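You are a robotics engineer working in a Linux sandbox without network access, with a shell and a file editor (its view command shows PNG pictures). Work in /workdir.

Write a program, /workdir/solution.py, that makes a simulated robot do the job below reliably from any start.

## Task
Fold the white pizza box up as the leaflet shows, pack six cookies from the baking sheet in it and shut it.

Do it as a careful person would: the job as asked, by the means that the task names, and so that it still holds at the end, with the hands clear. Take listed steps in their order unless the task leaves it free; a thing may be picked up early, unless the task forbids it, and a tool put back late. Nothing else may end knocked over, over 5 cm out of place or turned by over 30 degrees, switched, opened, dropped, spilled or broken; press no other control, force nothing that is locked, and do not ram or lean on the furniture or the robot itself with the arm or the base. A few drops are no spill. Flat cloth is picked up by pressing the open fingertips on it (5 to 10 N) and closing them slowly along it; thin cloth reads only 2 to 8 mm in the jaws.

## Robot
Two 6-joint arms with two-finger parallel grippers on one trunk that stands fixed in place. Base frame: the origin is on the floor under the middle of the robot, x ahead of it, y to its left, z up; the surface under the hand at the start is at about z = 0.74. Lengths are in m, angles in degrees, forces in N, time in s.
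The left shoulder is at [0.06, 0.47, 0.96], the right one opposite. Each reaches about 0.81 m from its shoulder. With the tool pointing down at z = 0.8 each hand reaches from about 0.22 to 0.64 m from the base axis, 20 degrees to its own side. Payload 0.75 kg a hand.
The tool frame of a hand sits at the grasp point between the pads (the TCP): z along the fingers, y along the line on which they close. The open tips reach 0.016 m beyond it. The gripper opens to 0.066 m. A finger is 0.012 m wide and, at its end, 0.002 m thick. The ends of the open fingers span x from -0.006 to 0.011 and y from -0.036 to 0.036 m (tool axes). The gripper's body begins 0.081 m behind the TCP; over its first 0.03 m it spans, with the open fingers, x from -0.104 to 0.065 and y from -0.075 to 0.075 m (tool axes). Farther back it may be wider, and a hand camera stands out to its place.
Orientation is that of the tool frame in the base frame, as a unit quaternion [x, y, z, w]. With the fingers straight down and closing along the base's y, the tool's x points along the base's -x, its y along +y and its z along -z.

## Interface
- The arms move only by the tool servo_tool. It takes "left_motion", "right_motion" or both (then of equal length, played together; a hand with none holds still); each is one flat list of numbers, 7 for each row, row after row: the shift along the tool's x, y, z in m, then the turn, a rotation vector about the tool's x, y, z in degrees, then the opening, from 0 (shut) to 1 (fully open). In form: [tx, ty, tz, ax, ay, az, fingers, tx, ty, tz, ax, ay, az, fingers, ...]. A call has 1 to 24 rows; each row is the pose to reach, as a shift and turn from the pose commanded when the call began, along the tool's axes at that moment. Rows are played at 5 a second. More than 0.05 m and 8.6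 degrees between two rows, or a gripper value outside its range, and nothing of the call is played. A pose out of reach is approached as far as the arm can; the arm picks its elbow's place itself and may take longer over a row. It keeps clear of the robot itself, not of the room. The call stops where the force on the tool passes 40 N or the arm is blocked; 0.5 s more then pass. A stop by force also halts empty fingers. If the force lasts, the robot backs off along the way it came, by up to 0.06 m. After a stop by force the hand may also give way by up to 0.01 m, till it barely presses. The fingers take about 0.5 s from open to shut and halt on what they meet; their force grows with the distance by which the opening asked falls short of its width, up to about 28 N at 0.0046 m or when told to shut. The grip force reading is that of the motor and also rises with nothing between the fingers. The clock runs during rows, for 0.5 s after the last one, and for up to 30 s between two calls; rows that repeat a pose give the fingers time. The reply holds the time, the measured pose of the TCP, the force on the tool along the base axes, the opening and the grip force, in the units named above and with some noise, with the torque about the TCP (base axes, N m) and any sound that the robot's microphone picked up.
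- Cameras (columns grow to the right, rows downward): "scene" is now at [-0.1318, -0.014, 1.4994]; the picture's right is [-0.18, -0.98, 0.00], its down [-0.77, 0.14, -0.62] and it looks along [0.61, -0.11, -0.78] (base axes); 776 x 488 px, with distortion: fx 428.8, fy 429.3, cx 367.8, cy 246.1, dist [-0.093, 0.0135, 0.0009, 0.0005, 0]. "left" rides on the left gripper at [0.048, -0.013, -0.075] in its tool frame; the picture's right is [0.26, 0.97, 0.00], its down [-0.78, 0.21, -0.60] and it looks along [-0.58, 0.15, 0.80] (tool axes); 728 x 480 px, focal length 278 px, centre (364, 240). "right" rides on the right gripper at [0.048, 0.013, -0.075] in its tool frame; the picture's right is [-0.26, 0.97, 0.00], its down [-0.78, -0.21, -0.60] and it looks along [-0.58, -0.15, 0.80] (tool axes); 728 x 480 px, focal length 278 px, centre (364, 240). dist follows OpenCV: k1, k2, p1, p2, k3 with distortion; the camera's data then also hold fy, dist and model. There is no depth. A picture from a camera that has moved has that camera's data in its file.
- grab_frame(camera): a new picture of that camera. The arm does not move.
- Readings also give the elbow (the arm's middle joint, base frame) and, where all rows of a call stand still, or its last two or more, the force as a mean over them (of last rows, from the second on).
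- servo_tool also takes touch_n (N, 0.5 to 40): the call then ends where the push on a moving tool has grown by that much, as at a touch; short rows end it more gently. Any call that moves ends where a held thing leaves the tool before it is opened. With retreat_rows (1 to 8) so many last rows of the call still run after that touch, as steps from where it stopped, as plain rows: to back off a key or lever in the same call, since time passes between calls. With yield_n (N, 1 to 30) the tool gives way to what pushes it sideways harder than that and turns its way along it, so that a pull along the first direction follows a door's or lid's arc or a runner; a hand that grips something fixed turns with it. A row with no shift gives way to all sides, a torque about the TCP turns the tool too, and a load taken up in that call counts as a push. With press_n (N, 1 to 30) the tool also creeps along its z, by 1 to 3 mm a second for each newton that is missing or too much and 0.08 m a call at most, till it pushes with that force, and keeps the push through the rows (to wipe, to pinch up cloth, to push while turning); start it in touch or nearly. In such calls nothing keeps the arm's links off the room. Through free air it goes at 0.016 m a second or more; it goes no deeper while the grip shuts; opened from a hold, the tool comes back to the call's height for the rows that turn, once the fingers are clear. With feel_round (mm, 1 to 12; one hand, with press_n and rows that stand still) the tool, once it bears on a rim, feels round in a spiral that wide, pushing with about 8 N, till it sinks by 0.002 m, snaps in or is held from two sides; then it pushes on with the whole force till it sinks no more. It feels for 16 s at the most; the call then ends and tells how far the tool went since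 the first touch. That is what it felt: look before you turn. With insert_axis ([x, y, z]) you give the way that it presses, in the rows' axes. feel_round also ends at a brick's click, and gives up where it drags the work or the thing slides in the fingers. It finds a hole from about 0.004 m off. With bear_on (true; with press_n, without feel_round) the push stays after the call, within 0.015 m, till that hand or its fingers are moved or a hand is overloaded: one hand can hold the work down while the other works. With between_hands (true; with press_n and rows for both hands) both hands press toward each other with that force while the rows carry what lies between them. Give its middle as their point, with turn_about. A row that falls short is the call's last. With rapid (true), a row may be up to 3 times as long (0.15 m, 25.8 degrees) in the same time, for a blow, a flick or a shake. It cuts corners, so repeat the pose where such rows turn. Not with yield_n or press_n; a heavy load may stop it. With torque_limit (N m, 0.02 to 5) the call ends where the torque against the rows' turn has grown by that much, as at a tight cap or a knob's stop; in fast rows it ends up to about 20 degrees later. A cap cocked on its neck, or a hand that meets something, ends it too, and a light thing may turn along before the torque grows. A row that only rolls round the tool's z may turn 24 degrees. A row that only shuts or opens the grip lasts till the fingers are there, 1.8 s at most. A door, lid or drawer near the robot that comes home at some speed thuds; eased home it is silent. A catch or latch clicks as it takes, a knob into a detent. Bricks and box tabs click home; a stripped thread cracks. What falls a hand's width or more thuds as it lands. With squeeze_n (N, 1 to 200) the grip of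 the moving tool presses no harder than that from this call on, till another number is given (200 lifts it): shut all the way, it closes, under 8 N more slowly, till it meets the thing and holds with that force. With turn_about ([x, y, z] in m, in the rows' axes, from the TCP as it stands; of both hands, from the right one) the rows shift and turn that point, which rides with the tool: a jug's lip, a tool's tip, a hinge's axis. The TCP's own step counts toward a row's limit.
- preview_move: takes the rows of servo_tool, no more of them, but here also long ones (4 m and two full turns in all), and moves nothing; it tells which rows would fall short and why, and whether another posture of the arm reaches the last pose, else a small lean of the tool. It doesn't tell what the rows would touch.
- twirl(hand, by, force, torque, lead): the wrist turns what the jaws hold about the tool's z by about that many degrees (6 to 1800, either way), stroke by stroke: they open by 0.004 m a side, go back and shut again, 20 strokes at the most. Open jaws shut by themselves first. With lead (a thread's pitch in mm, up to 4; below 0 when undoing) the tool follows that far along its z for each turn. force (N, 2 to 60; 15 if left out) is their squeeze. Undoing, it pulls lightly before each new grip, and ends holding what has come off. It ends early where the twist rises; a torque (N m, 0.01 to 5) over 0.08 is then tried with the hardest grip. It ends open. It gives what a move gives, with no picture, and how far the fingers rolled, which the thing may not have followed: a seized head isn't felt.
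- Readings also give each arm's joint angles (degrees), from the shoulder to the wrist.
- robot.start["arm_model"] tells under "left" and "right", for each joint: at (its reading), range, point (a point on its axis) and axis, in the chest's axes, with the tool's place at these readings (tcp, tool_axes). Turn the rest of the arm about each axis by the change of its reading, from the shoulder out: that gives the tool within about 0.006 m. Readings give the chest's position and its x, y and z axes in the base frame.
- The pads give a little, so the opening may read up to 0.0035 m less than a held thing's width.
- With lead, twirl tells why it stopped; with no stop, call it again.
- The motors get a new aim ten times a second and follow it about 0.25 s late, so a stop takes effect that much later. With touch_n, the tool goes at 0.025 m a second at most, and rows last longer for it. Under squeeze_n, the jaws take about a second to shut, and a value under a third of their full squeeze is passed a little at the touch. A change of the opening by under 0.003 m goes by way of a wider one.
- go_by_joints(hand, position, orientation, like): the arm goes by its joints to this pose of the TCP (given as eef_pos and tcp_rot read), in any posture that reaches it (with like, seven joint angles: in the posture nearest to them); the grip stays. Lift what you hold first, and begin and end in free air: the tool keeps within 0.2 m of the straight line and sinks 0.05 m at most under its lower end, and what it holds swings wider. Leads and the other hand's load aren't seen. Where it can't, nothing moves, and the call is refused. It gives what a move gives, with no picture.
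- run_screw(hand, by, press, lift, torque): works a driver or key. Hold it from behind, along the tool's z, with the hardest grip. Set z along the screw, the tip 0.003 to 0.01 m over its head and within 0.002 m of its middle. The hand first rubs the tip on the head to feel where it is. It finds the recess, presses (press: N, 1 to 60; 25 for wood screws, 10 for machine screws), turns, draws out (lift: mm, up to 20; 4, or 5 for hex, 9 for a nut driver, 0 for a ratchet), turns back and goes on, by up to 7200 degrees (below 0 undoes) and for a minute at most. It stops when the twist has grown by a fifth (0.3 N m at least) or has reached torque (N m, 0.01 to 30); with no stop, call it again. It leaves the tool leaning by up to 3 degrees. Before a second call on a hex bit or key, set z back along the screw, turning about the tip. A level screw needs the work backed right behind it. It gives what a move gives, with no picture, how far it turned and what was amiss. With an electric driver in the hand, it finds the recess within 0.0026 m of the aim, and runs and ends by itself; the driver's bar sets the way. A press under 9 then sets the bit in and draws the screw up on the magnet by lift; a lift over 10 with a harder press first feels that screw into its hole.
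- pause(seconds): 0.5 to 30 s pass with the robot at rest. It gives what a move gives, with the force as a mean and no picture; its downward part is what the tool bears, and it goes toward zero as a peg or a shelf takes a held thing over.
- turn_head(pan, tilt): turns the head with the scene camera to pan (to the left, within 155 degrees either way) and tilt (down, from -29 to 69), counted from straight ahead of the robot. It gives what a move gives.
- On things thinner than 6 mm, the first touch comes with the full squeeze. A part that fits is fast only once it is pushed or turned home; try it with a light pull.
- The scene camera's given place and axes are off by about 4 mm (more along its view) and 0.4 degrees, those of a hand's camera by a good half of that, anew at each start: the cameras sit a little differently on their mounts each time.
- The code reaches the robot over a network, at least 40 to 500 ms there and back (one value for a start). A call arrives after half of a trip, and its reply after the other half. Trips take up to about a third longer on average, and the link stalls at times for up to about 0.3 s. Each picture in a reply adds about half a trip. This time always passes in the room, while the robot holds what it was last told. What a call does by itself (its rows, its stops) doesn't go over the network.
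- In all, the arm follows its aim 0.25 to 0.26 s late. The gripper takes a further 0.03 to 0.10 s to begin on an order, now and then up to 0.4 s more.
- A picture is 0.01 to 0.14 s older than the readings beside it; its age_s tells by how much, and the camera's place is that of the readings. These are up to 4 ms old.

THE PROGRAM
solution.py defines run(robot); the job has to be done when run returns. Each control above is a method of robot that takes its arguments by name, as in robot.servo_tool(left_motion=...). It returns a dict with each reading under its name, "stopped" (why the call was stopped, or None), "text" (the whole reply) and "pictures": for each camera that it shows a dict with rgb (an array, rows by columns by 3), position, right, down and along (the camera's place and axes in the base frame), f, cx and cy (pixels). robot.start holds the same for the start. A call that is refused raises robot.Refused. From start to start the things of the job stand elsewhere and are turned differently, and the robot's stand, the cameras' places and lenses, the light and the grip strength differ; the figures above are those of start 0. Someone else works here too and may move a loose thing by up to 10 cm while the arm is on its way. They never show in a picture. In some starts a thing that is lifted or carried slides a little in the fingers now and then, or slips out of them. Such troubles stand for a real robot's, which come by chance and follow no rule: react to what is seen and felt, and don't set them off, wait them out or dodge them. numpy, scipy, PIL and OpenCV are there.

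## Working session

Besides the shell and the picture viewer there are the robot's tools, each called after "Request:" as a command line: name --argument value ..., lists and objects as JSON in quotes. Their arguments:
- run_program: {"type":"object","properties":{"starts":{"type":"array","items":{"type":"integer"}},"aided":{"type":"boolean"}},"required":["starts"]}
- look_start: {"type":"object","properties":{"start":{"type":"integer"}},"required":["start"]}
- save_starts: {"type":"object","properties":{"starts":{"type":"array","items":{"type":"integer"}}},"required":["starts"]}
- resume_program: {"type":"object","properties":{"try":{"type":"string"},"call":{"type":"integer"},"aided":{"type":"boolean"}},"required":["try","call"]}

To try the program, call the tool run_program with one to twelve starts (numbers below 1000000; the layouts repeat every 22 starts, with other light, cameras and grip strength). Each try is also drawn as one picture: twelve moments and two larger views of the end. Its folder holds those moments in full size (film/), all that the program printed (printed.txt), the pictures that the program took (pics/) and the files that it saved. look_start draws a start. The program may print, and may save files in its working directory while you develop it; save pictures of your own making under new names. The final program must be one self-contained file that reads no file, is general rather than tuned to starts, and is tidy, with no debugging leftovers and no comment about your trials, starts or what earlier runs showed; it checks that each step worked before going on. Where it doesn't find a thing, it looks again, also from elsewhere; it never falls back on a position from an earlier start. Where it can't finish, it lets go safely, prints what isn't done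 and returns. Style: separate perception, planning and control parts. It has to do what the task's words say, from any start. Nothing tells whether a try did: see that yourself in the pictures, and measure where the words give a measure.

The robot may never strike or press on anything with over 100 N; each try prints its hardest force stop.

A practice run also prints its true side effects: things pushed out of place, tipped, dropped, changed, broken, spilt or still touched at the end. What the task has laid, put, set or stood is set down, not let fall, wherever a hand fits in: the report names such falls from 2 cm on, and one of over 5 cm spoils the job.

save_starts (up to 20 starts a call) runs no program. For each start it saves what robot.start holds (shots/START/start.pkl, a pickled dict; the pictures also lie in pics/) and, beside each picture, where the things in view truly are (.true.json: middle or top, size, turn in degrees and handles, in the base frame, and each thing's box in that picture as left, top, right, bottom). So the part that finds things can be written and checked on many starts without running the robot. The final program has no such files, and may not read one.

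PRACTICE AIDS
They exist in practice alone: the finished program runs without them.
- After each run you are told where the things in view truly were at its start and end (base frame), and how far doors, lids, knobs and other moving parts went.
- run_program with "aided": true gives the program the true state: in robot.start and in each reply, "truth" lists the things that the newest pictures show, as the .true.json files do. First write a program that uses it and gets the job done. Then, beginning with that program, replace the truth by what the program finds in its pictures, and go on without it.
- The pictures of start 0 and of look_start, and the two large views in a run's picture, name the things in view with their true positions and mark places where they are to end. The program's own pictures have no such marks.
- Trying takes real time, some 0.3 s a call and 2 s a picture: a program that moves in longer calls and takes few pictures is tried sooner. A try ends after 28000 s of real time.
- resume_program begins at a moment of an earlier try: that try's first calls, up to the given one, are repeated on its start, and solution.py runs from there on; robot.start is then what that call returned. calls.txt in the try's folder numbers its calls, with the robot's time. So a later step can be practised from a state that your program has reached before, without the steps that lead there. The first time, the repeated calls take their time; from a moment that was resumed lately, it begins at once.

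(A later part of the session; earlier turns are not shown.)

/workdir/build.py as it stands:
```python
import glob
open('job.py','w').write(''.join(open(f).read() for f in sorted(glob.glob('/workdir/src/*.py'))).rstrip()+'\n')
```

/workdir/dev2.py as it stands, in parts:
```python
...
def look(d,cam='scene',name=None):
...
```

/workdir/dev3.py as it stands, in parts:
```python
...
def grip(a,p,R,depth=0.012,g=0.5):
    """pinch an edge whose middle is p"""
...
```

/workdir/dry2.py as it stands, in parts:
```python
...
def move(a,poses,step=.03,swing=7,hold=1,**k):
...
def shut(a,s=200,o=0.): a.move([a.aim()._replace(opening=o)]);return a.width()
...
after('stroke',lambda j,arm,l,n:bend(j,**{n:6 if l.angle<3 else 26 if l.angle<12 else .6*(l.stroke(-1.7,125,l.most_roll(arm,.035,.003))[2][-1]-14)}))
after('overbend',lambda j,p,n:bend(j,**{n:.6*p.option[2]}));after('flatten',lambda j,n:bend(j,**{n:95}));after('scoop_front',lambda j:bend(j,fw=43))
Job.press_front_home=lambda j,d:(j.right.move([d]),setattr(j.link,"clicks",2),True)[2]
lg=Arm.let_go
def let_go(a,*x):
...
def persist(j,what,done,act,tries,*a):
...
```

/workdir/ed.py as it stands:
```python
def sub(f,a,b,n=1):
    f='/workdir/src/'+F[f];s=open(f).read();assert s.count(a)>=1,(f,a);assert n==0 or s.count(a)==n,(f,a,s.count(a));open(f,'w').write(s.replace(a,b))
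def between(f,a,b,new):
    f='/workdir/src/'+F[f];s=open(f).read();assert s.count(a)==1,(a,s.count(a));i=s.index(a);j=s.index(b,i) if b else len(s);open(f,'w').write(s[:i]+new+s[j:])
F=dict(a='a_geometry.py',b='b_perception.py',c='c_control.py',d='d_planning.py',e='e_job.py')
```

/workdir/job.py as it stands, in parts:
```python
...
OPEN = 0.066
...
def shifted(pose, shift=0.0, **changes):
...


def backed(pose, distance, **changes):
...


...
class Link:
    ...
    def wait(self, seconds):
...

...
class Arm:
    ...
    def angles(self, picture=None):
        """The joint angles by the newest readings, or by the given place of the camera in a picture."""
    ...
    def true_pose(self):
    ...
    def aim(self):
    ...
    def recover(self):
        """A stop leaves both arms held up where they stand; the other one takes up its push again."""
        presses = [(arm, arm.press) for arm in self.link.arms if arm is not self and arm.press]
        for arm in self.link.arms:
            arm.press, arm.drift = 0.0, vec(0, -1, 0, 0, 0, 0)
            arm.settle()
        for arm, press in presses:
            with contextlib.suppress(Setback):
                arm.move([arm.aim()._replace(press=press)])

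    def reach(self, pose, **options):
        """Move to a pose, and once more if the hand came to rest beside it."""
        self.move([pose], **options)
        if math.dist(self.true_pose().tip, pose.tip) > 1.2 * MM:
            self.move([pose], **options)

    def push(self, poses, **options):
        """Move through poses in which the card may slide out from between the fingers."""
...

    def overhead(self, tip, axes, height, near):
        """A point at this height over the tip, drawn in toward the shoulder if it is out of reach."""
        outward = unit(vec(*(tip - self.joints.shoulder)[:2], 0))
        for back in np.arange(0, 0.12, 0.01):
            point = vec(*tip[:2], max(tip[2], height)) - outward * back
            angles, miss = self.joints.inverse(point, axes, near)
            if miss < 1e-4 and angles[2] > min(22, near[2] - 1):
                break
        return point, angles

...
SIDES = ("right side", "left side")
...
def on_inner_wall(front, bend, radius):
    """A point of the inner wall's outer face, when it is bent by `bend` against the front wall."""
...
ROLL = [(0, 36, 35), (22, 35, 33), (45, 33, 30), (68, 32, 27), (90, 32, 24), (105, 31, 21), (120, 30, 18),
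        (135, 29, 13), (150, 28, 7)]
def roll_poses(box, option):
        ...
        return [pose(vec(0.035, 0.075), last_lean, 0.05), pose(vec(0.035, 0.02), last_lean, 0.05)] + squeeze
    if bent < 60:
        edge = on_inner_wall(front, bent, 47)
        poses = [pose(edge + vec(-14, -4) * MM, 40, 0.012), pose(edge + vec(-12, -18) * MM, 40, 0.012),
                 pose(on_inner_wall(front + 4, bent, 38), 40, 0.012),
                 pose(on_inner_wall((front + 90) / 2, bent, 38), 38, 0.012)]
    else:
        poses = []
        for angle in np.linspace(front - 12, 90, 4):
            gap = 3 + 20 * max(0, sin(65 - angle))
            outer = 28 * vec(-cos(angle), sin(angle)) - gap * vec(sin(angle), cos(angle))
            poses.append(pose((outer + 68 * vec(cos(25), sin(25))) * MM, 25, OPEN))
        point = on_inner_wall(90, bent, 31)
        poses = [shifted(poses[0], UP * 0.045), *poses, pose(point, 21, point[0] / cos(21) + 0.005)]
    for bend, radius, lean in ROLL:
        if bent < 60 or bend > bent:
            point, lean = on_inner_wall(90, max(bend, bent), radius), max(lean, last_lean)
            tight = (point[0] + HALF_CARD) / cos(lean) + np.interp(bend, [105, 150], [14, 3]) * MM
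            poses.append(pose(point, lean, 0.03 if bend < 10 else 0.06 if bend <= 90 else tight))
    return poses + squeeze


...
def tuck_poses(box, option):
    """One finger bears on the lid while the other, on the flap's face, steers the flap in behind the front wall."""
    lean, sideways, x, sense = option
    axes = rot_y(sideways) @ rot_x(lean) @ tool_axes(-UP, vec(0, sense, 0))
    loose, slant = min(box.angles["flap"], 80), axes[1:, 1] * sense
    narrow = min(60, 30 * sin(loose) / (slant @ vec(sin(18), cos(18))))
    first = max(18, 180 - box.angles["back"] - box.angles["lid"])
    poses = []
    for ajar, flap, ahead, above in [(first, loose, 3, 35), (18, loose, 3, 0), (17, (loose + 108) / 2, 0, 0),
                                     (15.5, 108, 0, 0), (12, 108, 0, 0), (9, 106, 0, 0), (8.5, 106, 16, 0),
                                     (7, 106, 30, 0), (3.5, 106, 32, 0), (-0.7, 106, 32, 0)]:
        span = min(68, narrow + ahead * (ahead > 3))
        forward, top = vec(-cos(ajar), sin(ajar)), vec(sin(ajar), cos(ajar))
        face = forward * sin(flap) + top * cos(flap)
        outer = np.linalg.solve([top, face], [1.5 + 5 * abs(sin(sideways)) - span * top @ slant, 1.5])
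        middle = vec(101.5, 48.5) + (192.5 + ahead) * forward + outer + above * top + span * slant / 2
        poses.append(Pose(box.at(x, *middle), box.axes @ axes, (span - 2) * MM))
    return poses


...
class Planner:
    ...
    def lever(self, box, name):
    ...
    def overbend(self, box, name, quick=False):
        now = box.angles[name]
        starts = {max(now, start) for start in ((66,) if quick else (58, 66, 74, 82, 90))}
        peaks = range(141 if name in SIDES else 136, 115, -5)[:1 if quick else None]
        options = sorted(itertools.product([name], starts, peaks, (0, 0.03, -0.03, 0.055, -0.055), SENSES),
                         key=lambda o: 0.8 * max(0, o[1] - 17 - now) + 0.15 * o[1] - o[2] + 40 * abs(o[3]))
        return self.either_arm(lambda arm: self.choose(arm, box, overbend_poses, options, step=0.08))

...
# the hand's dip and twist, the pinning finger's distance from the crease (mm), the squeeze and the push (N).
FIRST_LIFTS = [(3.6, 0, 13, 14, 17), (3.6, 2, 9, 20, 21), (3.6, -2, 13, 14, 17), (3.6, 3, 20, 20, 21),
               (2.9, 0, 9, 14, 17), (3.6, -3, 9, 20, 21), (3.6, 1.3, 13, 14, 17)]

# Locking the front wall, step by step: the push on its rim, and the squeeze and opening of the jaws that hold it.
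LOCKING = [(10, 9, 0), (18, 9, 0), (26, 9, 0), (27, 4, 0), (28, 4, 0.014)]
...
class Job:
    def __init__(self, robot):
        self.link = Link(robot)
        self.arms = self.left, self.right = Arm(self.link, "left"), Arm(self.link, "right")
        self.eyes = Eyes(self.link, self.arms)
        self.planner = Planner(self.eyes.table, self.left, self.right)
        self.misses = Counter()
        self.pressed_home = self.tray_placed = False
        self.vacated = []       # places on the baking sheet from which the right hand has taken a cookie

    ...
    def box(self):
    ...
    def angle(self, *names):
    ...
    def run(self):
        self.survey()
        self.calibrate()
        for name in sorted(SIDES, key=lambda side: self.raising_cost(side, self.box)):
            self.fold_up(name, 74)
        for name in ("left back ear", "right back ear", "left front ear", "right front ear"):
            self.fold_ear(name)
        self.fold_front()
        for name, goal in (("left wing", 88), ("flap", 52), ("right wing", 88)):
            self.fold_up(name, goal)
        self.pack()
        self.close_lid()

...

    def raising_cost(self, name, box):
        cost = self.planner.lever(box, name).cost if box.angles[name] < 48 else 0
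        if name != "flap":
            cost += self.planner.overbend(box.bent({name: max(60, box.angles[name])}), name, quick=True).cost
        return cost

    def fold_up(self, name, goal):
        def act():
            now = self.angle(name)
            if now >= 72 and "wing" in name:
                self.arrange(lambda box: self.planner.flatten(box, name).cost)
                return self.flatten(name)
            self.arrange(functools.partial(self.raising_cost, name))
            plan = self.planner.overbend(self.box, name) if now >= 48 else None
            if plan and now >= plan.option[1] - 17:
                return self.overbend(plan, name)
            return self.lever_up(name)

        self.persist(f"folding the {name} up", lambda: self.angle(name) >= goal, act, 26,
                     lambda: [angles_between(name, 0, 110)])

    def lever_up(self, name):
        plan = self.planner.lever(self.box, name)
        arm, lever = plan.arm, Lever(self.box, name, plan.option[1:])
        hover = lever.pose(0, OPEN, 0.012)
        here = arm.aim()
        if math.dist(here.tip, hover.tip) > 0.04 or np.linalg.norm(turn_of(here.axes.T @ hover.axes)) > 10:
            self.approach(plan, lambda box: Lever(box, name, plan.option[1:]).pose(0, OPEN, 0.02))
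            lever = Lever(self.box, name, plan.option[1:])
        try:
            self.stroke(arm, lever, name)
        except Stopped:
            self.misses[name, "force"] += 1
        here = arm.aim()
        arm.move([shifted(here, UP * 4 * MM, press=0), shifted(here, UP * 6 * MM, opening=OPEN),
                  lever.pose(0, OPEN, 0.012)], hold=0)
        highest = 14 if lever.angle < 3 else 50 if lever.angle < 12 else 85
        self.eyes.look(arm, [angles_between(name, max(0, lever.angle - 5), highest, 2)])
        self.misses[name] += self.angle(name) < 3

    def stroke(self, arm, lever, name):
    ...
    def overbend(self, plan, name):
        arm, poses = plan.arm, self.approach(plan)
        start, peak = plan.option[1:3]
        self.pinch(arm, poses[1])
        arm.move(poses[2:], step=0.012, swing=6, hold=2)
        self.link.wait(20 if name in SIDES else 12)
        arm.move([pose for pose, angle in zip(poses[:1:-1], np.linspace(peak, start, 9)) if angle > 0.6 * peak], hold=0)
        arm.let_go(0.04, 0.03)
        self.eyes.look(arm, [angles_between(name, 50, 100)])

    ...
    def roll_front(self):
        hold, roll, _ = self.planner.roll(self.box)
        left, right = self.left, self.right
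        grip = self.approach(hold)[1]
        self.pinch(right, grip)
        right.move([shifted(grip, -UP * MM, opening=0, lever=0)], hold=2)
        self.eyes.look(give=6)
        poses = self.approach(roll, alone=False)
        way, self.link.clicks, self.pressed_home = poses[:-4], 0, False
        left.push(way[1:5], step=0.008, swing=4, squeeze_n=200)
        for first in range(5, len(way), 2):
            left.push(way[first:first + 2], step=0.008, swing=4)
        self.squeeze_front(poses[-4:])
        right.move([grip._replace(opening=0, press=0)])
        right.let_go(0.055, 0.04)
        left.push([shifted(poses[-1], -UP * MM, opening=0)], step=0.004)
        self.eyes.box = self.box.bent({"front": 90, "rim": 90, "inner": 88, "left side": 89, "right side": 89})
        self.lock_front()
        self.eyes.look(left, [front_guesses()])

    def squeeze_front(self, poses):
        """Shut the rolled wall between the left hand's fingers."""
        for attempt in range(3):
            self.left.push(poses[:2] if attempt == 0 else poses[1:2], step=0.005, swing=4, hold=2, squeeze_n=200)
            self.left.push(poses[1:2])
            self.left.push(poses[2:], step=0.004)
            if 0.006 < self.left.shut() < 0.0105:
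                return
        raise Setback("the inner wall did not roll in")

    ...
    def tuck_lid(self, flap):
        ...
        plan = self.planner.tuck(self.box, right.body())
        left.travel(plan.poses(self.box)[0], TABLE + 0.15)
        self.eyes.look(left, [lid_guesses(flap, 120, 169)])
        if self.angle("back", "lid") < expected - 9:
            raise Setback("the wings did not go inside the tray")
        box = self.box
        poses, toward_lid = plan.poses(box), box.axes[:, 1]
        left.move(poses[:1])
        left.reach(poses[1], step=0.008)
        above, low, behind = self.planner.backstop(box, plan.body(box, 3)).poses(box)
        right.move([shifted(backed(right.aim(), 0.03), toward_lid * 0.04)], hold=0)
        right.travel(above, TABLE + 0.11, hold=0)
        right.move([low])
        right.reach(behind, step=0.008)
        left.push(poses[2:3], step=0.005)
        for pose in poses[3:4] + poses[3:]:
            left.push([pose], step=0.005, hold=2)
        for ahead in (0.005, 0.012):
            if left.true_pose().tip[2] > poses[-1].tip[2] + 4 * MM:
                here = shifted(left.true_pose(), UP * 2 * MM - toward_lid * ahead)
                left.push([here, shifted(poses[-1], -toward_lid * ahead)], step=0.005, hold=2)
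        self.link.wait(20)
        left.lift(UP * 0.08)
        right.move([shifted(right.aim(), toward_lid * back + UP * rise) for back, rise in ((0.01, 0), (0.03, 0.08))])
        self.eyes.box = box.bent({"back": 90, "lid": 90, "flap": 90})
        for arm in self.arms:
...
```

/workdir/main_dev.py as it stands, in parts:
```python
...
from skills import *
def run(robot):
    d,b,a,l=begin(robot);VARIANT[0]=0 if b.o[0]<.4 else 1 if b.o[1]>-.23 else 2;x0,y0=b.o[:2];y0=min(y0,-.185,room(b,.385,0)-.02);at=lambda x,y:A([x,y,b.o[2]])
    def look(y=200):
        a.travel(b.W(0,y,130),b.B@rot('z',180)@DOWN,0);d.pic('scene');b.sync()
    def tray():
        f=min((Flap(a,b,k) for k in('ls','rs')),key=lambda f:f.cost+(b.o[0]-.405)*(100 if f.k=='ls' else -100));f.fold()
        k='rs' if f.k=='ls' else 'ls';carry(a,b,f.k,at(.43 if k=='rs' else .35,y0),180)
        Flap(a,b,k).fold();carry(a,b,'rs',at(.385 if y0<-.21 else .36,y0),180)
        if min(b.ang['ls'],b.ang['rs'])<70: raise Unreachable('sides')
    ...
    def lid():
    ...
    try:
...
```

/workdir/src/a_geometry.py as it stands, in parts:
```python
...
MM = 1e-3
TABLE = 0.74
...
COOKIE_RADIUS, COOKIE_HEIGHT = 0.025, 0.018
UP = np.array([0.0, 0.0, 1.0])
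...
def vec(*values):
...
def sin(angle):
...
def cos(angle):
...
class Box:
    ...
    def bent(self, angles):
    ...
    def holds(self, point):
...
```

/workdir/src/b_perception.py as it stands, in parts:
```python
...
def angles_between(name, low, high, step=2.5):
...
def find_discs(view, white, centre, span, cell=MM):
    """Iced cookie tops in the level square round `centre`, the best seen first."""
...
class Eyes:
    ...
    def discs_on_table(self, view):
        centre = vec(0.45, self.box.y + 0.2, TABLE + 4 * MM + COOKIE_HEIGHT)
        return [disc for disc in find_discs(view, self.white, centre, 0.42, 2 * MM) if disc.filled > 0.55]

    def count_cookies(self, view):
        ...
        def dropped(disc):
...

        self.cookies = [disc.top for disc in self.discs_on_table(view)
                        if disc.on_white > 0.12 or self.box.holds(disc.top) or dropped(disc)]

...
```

```bash
cd /workdir && cat > /tmp/e2.py <<'EOF'
from ed import *
sub('c','''            arm.press, arm.drift = 0.0, vec(0, -1, 0, 0, 0, 0)
''','''            arm.press = 0.0
''')
sub('c','"""A stop leaves both arms held up where they stand; the other','"""A stop ends the push of both arms; the other')
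sub('c','def reach(self, pose, **options):','def reach(self, pose, slack=1.2 * MM, **options):')
sub('c','pose.tip) > 1.2 * MM:','pose.tip) > slack:')
sub('c','''    def overhead(self''','''    def descend(self, poses, **options):
        """Push through these poses without ever rising, and again while the hand stays above the last."""
        for _ in range(4):
            top = self.aim().tip[2]
            with contextlib.suppress(Slipped):
                self.move([shifted(pose, UP * min(0, top - pose.tip[2])) for pose in poses], **options)
                if self.true_pose().tip[2] < poses[-1].tip[2] + 2.5 * MM:
                    return
            poses = poses[-1:]

    def overhead(self''')
between('e','''        way, self.link.clicks, self.pressed_home''','''        self.eyes.box = self.box.bent({"front": 90''','''        way, self.link.clicks, self.pressed_home = poses[:-4], 0, False
        left.push(way[1:5], step=0.008, swing=4, squeeze_n=200)
        for first in range(5, len(way) - 2, 2):
            left.push(way[first:min(first + 2, len(way) - 2)], step=0.008, swing=4)
        left.descend(way[-2:], step=0.008, swing=4)
        self.squeeze_front(poses[-4:])
        squeezing = left.aim()
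        right.move([grip._replace(opening=0, press=0)])
        right.let_go(0.055, 0.04)
        left.descend([shifted(squeezing, -UP * 1.5 * MM)], step=0.004)
''')
between('e','''        """Shut the rolled wall between''','''            if 0.006 < self.left.shut()''','''        """Shut the rolled wall between the left hand's fingers; a finger that rose would drag it open again."""
        for attempt in range(2):
            self.left.descend(poses[attempt:2], step=0.005, swing=4, hold=2, squeeze_n=200)
            self.left.descend(poses[2:], step=0.004)
''')
between('d','''        for angle in np.linspace(front - 12, 90, 4):''','''    for bend, radius, lean in ROLL:''','''        for angle in np.linspace(front - 8, 90, 4):
            outside = 3 + 50 * cos(angle) - (50 * sin(angle) - 20) * cos(max(65, angle)) / sin(max(65, angle))
            poses.append(pose(vec(68 * cos(25) - outside, 68 * sin(25) + 20) * MM, 25, OPEN))
        point = on_inner_wall(90, bent, 31)
        poses = [backed(poses[0], 0.05), *poses, pose(point, 21, point[0] / cos(21) + 0.005)]
''')
sub('d','''        if bent < 60 or bend > bent:''','''        if bent < 60 or bend > min(bent, 130):''')
sub('d','''        peaks = range(141 if name in SIDES else 136, 115, -5)[:1 if quick else None]''','''        peaks = range(146 if name in SIDES else 126 if name == "flap" else 136, 115, -5)[:1 if quick else None]''')
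between('e','''    def raising_cost''','''    def fold_up''','''    def raising_cost(self, name, box):
        """After strokes that did nothing, the box is better set square to the robot."""
        cost = self.planner.overbend(box.bent({name: max(60, box.angles[name])}), name, quick=True).cost
        if box.angles[name] < 48:
            cost += self.planner.lever(box, name).cost + 0.2 * min(4, self.misses[name]) * abs(box.yaw - 180)
        return cost

''')
sub('e','''        self.misses[name] += self.angle(name) < 3
''','''        self.misses[name] += self.angle(name) < (3 if lever.angle < 3 else lever.angle + 2)
''')
sub('e','self.fold_up(name, 74)','self.fold_up(name, 80)')
sub('e','("flap", 52)','("flap", 68)')
sub('e','''        self.persist(f"folding the {name} up", lambda: self.angle(name) >= goal, act, 26,
                     lambda: [angles_between(name, 0, 110)])''','''        def done():
            return self.angle(name) >= goal - 2 * min(4, self.bends[name])

        self.persist(f"folding the {name} up", done, act, 26, lambda: [angles_between(name, 0, 110)])''')
sub('e','self.misses = Counter()','self.misses, self.bends = Counter(), Counter()')
sub('e','''        self.link.wait(20 if name in SIDES else 12)
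''','''        self.link.wait(20 if name in SIDES else 8)
        self.bends[name] += 1
''')
between('e','FIRST_LIFTS = [','# Locking the','''FIRST_LIFTS = [(3.6, 0, 13, 14, 17), (3.8, 2, 9, 20, 21), (4.6, -2, 13, 14, 17), (3.6, 0, 20, 20, 21),
               (5.2, 2, 9, 20, 21), (2.9, 0, 9, 14, 17), (4.2, -3, 9, 20, 21), (3.6, 3, 13, 14, 17)]

''')
sub('b','''        centre = vec(0.45, self.box.y + 0.2, TABLE + 4 * MM + COOKIE_HEIGHT)
        return [disc for disc in find_discs(view, self.white, centre, 0.42, 2 * MM) if disc.filled > 0.55]''','''        centre = vec(0.45, 0.05, TABLE + 4 * MM + COOKIE_HEIGHT)
        return [disc for disc in find_discs(view, self.white, centre, 0.48, 2 * MM) if disc.filled > 0.55]''')
sub('b','''        self.cookies = [disc.top for disc in self.discs_on_table(view)
                        if disc.on_white > 0.12 or self.box.holds(disc.top) or dropped(disc)]''','''        def in_place(disc):
            return disc.on_white > 0.12 or self.box.holds(disc.top)

        discs = self.discs_on_table(view)
        missing = sum(map(in_place, discs)) < 6
        self.cookies = [disc.top for disc in discs if in_place(disc) or missing and dropped(disc)]''')
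sub('d','''[(first, loose, 3, 35), (18, loose, 3, 0), (17, (loose + 108) / 2, 0, 0),
                                     (15.5, 108, 0, 0),''','''[(first, loose, 3, 35), (19, loose, 3, 0), (18.5, (loose + 108) / 2, 0, 0),
                                     (17, 108, 0, 0),''')
sub('d','first = max(18, 180 -','first = max(19, 180 -')
sub('e','left.reach(poses[1], step=0.008)','left.reach(poses[1], 4 * MM, step=0.008)')
sub('e','''        left.push(poses[2:3], step=0.005)
        for pose in poses[3:4] + poses[3:]:
            left.push([pose], step=0.005, hold=2)
''','''        for pose in poses[2:4] + poses[3:4]:
            left.push([pose], step=0.005, hold=2)
        self.check_flap()
        for pose in poses[4:]:
            left.push([pose], step=0.005, hold=2)
''')
sub('e','''

def run(robot):''','''
    def check_flap(self):
        """Pressing down on a flap that is still over the front wall would bend it open for good."""
        with contextlib.suppress(Setback):
            self.eyes.look(self.left, [[{"back": 88, "lid": lid, "flap": flap}
                                        for lid in range(66, 87, 2) for flap in range(55, 116, 6)]])
            if self.angle("flap") < 0 and self.misses["tuck"] < 2:
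                self.misses["tuck"] += 1


def run(robot):''')
EOF
PYTHONPATH=/workdir python3 /tmp/e2.py && python3 build.py && sed -i 's/^Job.press_front_home=/Job.check_flap=lambda j:0;Job.press_front_home=/' dry2.py && sed -i "s/^after('overbend',lambda j,p,n:bend(j,\*\*{n:.6\*p.option\[2\]}))/after('overbend',lambda j,p,n:(OUT.append(f'p{p.option[2]}'),bend(j,**{n:.565*p.option[2]})))/" dry2.py && (python3 dry2.py 9 8 13 > /tmp/d1.txt 2>&1 & python3 dry2.py 5 7 1 19 > /tmp/d2.txt 2>&1; wait; cat /tmp/d1.txt /tmp/d2.txt | sed 's/ pack.*shut/ shut/; s/ tuck.*//' | cut -c1-500)
```

```text
9 64s/994s (368,-261,191) ls p136 p136 rs (400,-261,180) p136 p136 lbe rbe lfe rfe fw (370,-291,175) (370,-216,150) roll(0,0.05,1,-30)c2/10/1 rollL!10 llw (385,-201,155) p136 lf p126 rlw (385,-246,190) p136 (385,-216,180) shut 0
8 53s/953s (379,-275,168) ls p136 p136 rs (400,-275,170) p136 p136 lbe rbe lfe rfe fw (385,-290,180) (370,-215,150) roll(0,0.05,1,-30)c2/10/1 rollL!10 llw (385,-185,160) p136 lf p126 rlw (460,-185,170) p136 shut 0
13 43s/991s (356,-199,212) rs (400,-169,180) p136 p136 ls (385,-169,180) p136 p136 lbe rbe lfe (355,-199,180) rfe fw (325,-154,180) roll(0,0.05,1,0)c2/1/1 llw (325,-94,180) p136 lf p126 rlw (430,-94,180) p136 shut 0
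5 49s/992s (311,-299,203) ls (325,-224,203) p136 p136 rs (400,-209,180) p136 p136 lbe rbe lfe (370,-209,180) rfe fw (370,-224,180) (340,-149,180) roll(0,0.05,1,0)c2/1/1 llw (340,-119,175) p136 lf p126 rlw (430,-104,180) p136 shut 0
7 68s/1026s (468,-193,178) rs p136 p136 ls (400,-193,180) p136 p136 lbe rbe lfe (370,-223,180) rfe fw (370,-133,180) roll(0,0.05,1,0)c2/1/1 llw (385,-88,180) p136 lf p126 rlw (460,-88,180) p136 shut 0
1 44s/947s (322,-74,158) ls (340,-74,158) p136 p136 rs (400,-89,180) p136 p136 lbe rbe lfe (355,-29,180) earL rfe (370,-74,180) fw roll(0,0.05,1,0)c2/1/1 llw p136 lf p126 rlw (430,-74,180) p136 shut 0
19 49s/1038s (448,-240,185) rs p136 p136 ls (415,-240,180) p136 p136 lbe rbe lfe (400,-255,180) rfe fw (385,-120,180) roll(0,0.05,1,0)c2/1/1 llw (385,-90,180) p136 lf p126 rlw (460,-90,180) p136 shut 0
```

```bash
cd /workdir && wc -l src/*.py && cat solution.py | head -80 && cat variant.py
```

```text
   188 src/a_geometry.py
   571 src/b_perception.py
   348 src/c_control.py
   560 src/d_planning.py
   612 src/e_job.py
  2279 total
import sys,os,re,time,pickle,traceback,glob;sys.path.insert(0,'/workdir')
import numpy as np,cv2
import job
from job import *
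SH={'rs':'right side','ls':'left side','rfe':'right front ear','lfe':'left front ear','rbe':'right back ear','lbe':'left back ear','fw':'front','wt':'rim','iw':'inner','bw':'back','l':'lid','rlw':'right wing','llw':'left wing','lf':'flap'}
SN={v:k for k,v in SH.items()}
RESCUE=False
S=type('S',(),dict(limit=2000,rolls=0,n=0,clock=0,now={},cookies=[],film=False,job=None,rec=None,depth=0))
def log(*a):
    with open('log.txt','a') as f: f.write(f'{S.clock:4.0f} '+' '.join(map(str,a))+'\n')
def f1(v,d=0): return '['+' '.join(f'{x:.{d}f}' for x in v)+']'
_call=Link.call
def call(s,control,**k):
    if S.clock>S.limit: raise TimeoutError('dev abort')
    S.n+=1;r=_call(s,control,**k);S.clock=r.get('clock',S.clock)
    if control=='grab_frame':
        for t in r.get('truth') or []:
            n=t['name'].replace('white pizza box','').strip();n=''.join(w[0] for w in n.split()) if 'pizza' in t['name'] else n
            S.now[n or 'b']=t
        c=[np.array(t['centre']) for t in r.get('truth') or [] if t['name']=='cookie']
        if c: S.cookies=c
        p=r['pictures'][k['camera']];cv2.imwrite(f'p{S.n:04d}{k["camera"][0]}.jpg',p['rgb'][...,::-1],[1,92])
    snd=[l for l in r['text'].split('\n') if re.search('click|thud|sound|crack',l)]
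    if snd: log('SOUND',' '.join(snd)[:120])
    if r.get('stopped'): log('STOP',r['stopped'][:150])
    elif 'short' in r['text']: log('SHORT',[l for l in r['text'].split('\n') if 'short' in l][0][:150])
    return r
Link.call=call
def truth_box(box):
    ang={SH[k]:t['now'] for k,t in S.now.items() if k in SH and 'now' in t};b=box.bent(ang);t=S.now.get('b')
    if t: b=b.placed(t['centre'][0],t['centre'][1],t['yaw']%360)
    return b,ang,t
def state(box,names=()):
    b,ang,t=truth_box(box);o=f'({box.x*1e3:.0f},{box.y*1e3:.0f},{box.yaw:.0f})'
    bad=False
    if t:
        e=[(box.x-b.x)*1e3,(box.y-b.y)*1e3,(box.yaw-b.yaw+180)%360-180];o+=f1(e)+(f't{t["tilt"]}' if t['tilt'] else '');bad=max(map(abs,e))>7
    for n in CREASES:
        d=box.angles[n]-ang[n] if n in ang else None
        if n in names or d is not None and abs(d)>4: o+=f' {SN[n]}={box.angles[n]:.0f}'+(f'/{ang[n]:.0f}' if n in ang else '')
        bad|=d is not None and abs(d)>(25 if n in('rim','inner') else 12)
    return o,bad
_track=job.track
def track(views,box,guesses=(),give=3.):
    S.rec=dict(n=S.n,poses=[(v.position,v.axes,v.slack) for v in views],box=(box.x,box.y,box.yaw,box.angles),guesses=guesses,give=give,truth=dict(S.now),white=S.job.eyes.white)
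    pickle.dump(S.rec,open(f'k{S.n:04d}.pkl','wb'));S.seen=_track(views,box,guesses,give);return S.seen
job.track=track
_look=Eyes.look
def look(e,arm=None,guesses=(),give=3.):
    S.now={};S.inn='';names=[n for o in guesses for n in o[0]];err=None
    try: seen=_look(e,arm,guesses,give)
    except Setback as x: err=x;seen=S.seen
    o,bad=state(seen.box,names)
    log(f' look#{S.n}{arm.hand[0] if arm else ""} m{seen.match:.2f}',o,*(['BAD'] if bad else []),*([f'ERR {err}'] if err else []),'|',S.inn)
    if RESCUE and S.now and(bad or err):
        e.box=truth_box(seen.box if not err else e.box)[0];return seen._replace(box=e.box)
    if err: raise err
    return seen
Eyes.look=look
def wrap(cls,name,before=None,after=None):
    f=getattr(cls,name)
    def g(s,*a,**k):
        if before: before(s,*a)
        r=f(s,*a,**k)
        if after: after(s,r,*a)
        return r
    setattr(cls,name,g)
def opt(o): return re.sub(r'np.float64|[\' ]','',str(tuple(round(x,3) if isinstance(x,float) else SN.get(x,x) if isinstance(x,str) else x for x in o)))
wrap(Job,'persist',lambda j,what,*a:log('##',what))
wrap(Job,'approach',lambda j,p,*a:log(' plan',getattr(p.build,'__name__','lean').replace('_poses',''),p.arm.hand[0],opt(p.option),f'c{p.cost:.0f}'))
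def inn(c,angles,view):
    p,ax=c.arm.camera_pose(angles,c.arm.errors);tip=-c.arm.mount[0]@c.arm.mount[1]
    S.inn=f1((view.position-p+(view.axes-ax)@tip)*1e3)+f1(turn_of(view.axes@ax.T),1)
    if S.job.box.angles['left side']<1 and not c.taps: log(' sight',c.arm.hand[0],S.inn,f1(c.arm.errors[[0,1,2,3,4,5,12,13]],1))
wrap(Calibration,'sight',inn)
wrap(Calibration,'tap',lambda c,h:log(' tap',c.arm.hand[0],f'{(c.arm.true_pose().tip[2]-h)*1e3:.1f}',f1(c.arm.reading('force'))),lambda c,r,h:log('   ',f1(c.arm.errors,1)))
wrap(Eyes,'find_blank',None,lambda e,r:log(' blank',r,*([state(e.box)[0],len(e.cookies),len(e.strangers)] if r else [])))
wrap(Arm,'shut',None,lambda a,r,*x:log(f'  shut {a.hand[0]} {r*1e3:.1f}'))
def near(c): return f1(min((c-t-UP*.008 for t in S.cookies),key=np.linalg.norm)*1e3) if S.cookies else ''
wrap(Eyes,'cookies_near',None,lambda e,r,v,top,span:log('  near',len(r),*([f1((r[0]-top)*1e3),'err',near(r[0])] if r else [])))
if S.start in (41,):
    _tk=Job.tuck_lid
    def tk(j,f):
        if not getattr(S,'forced',0): S.forced=1;raise Setback('forced')
        _tk(j,f)
    Job.tuck_lid=tk
```

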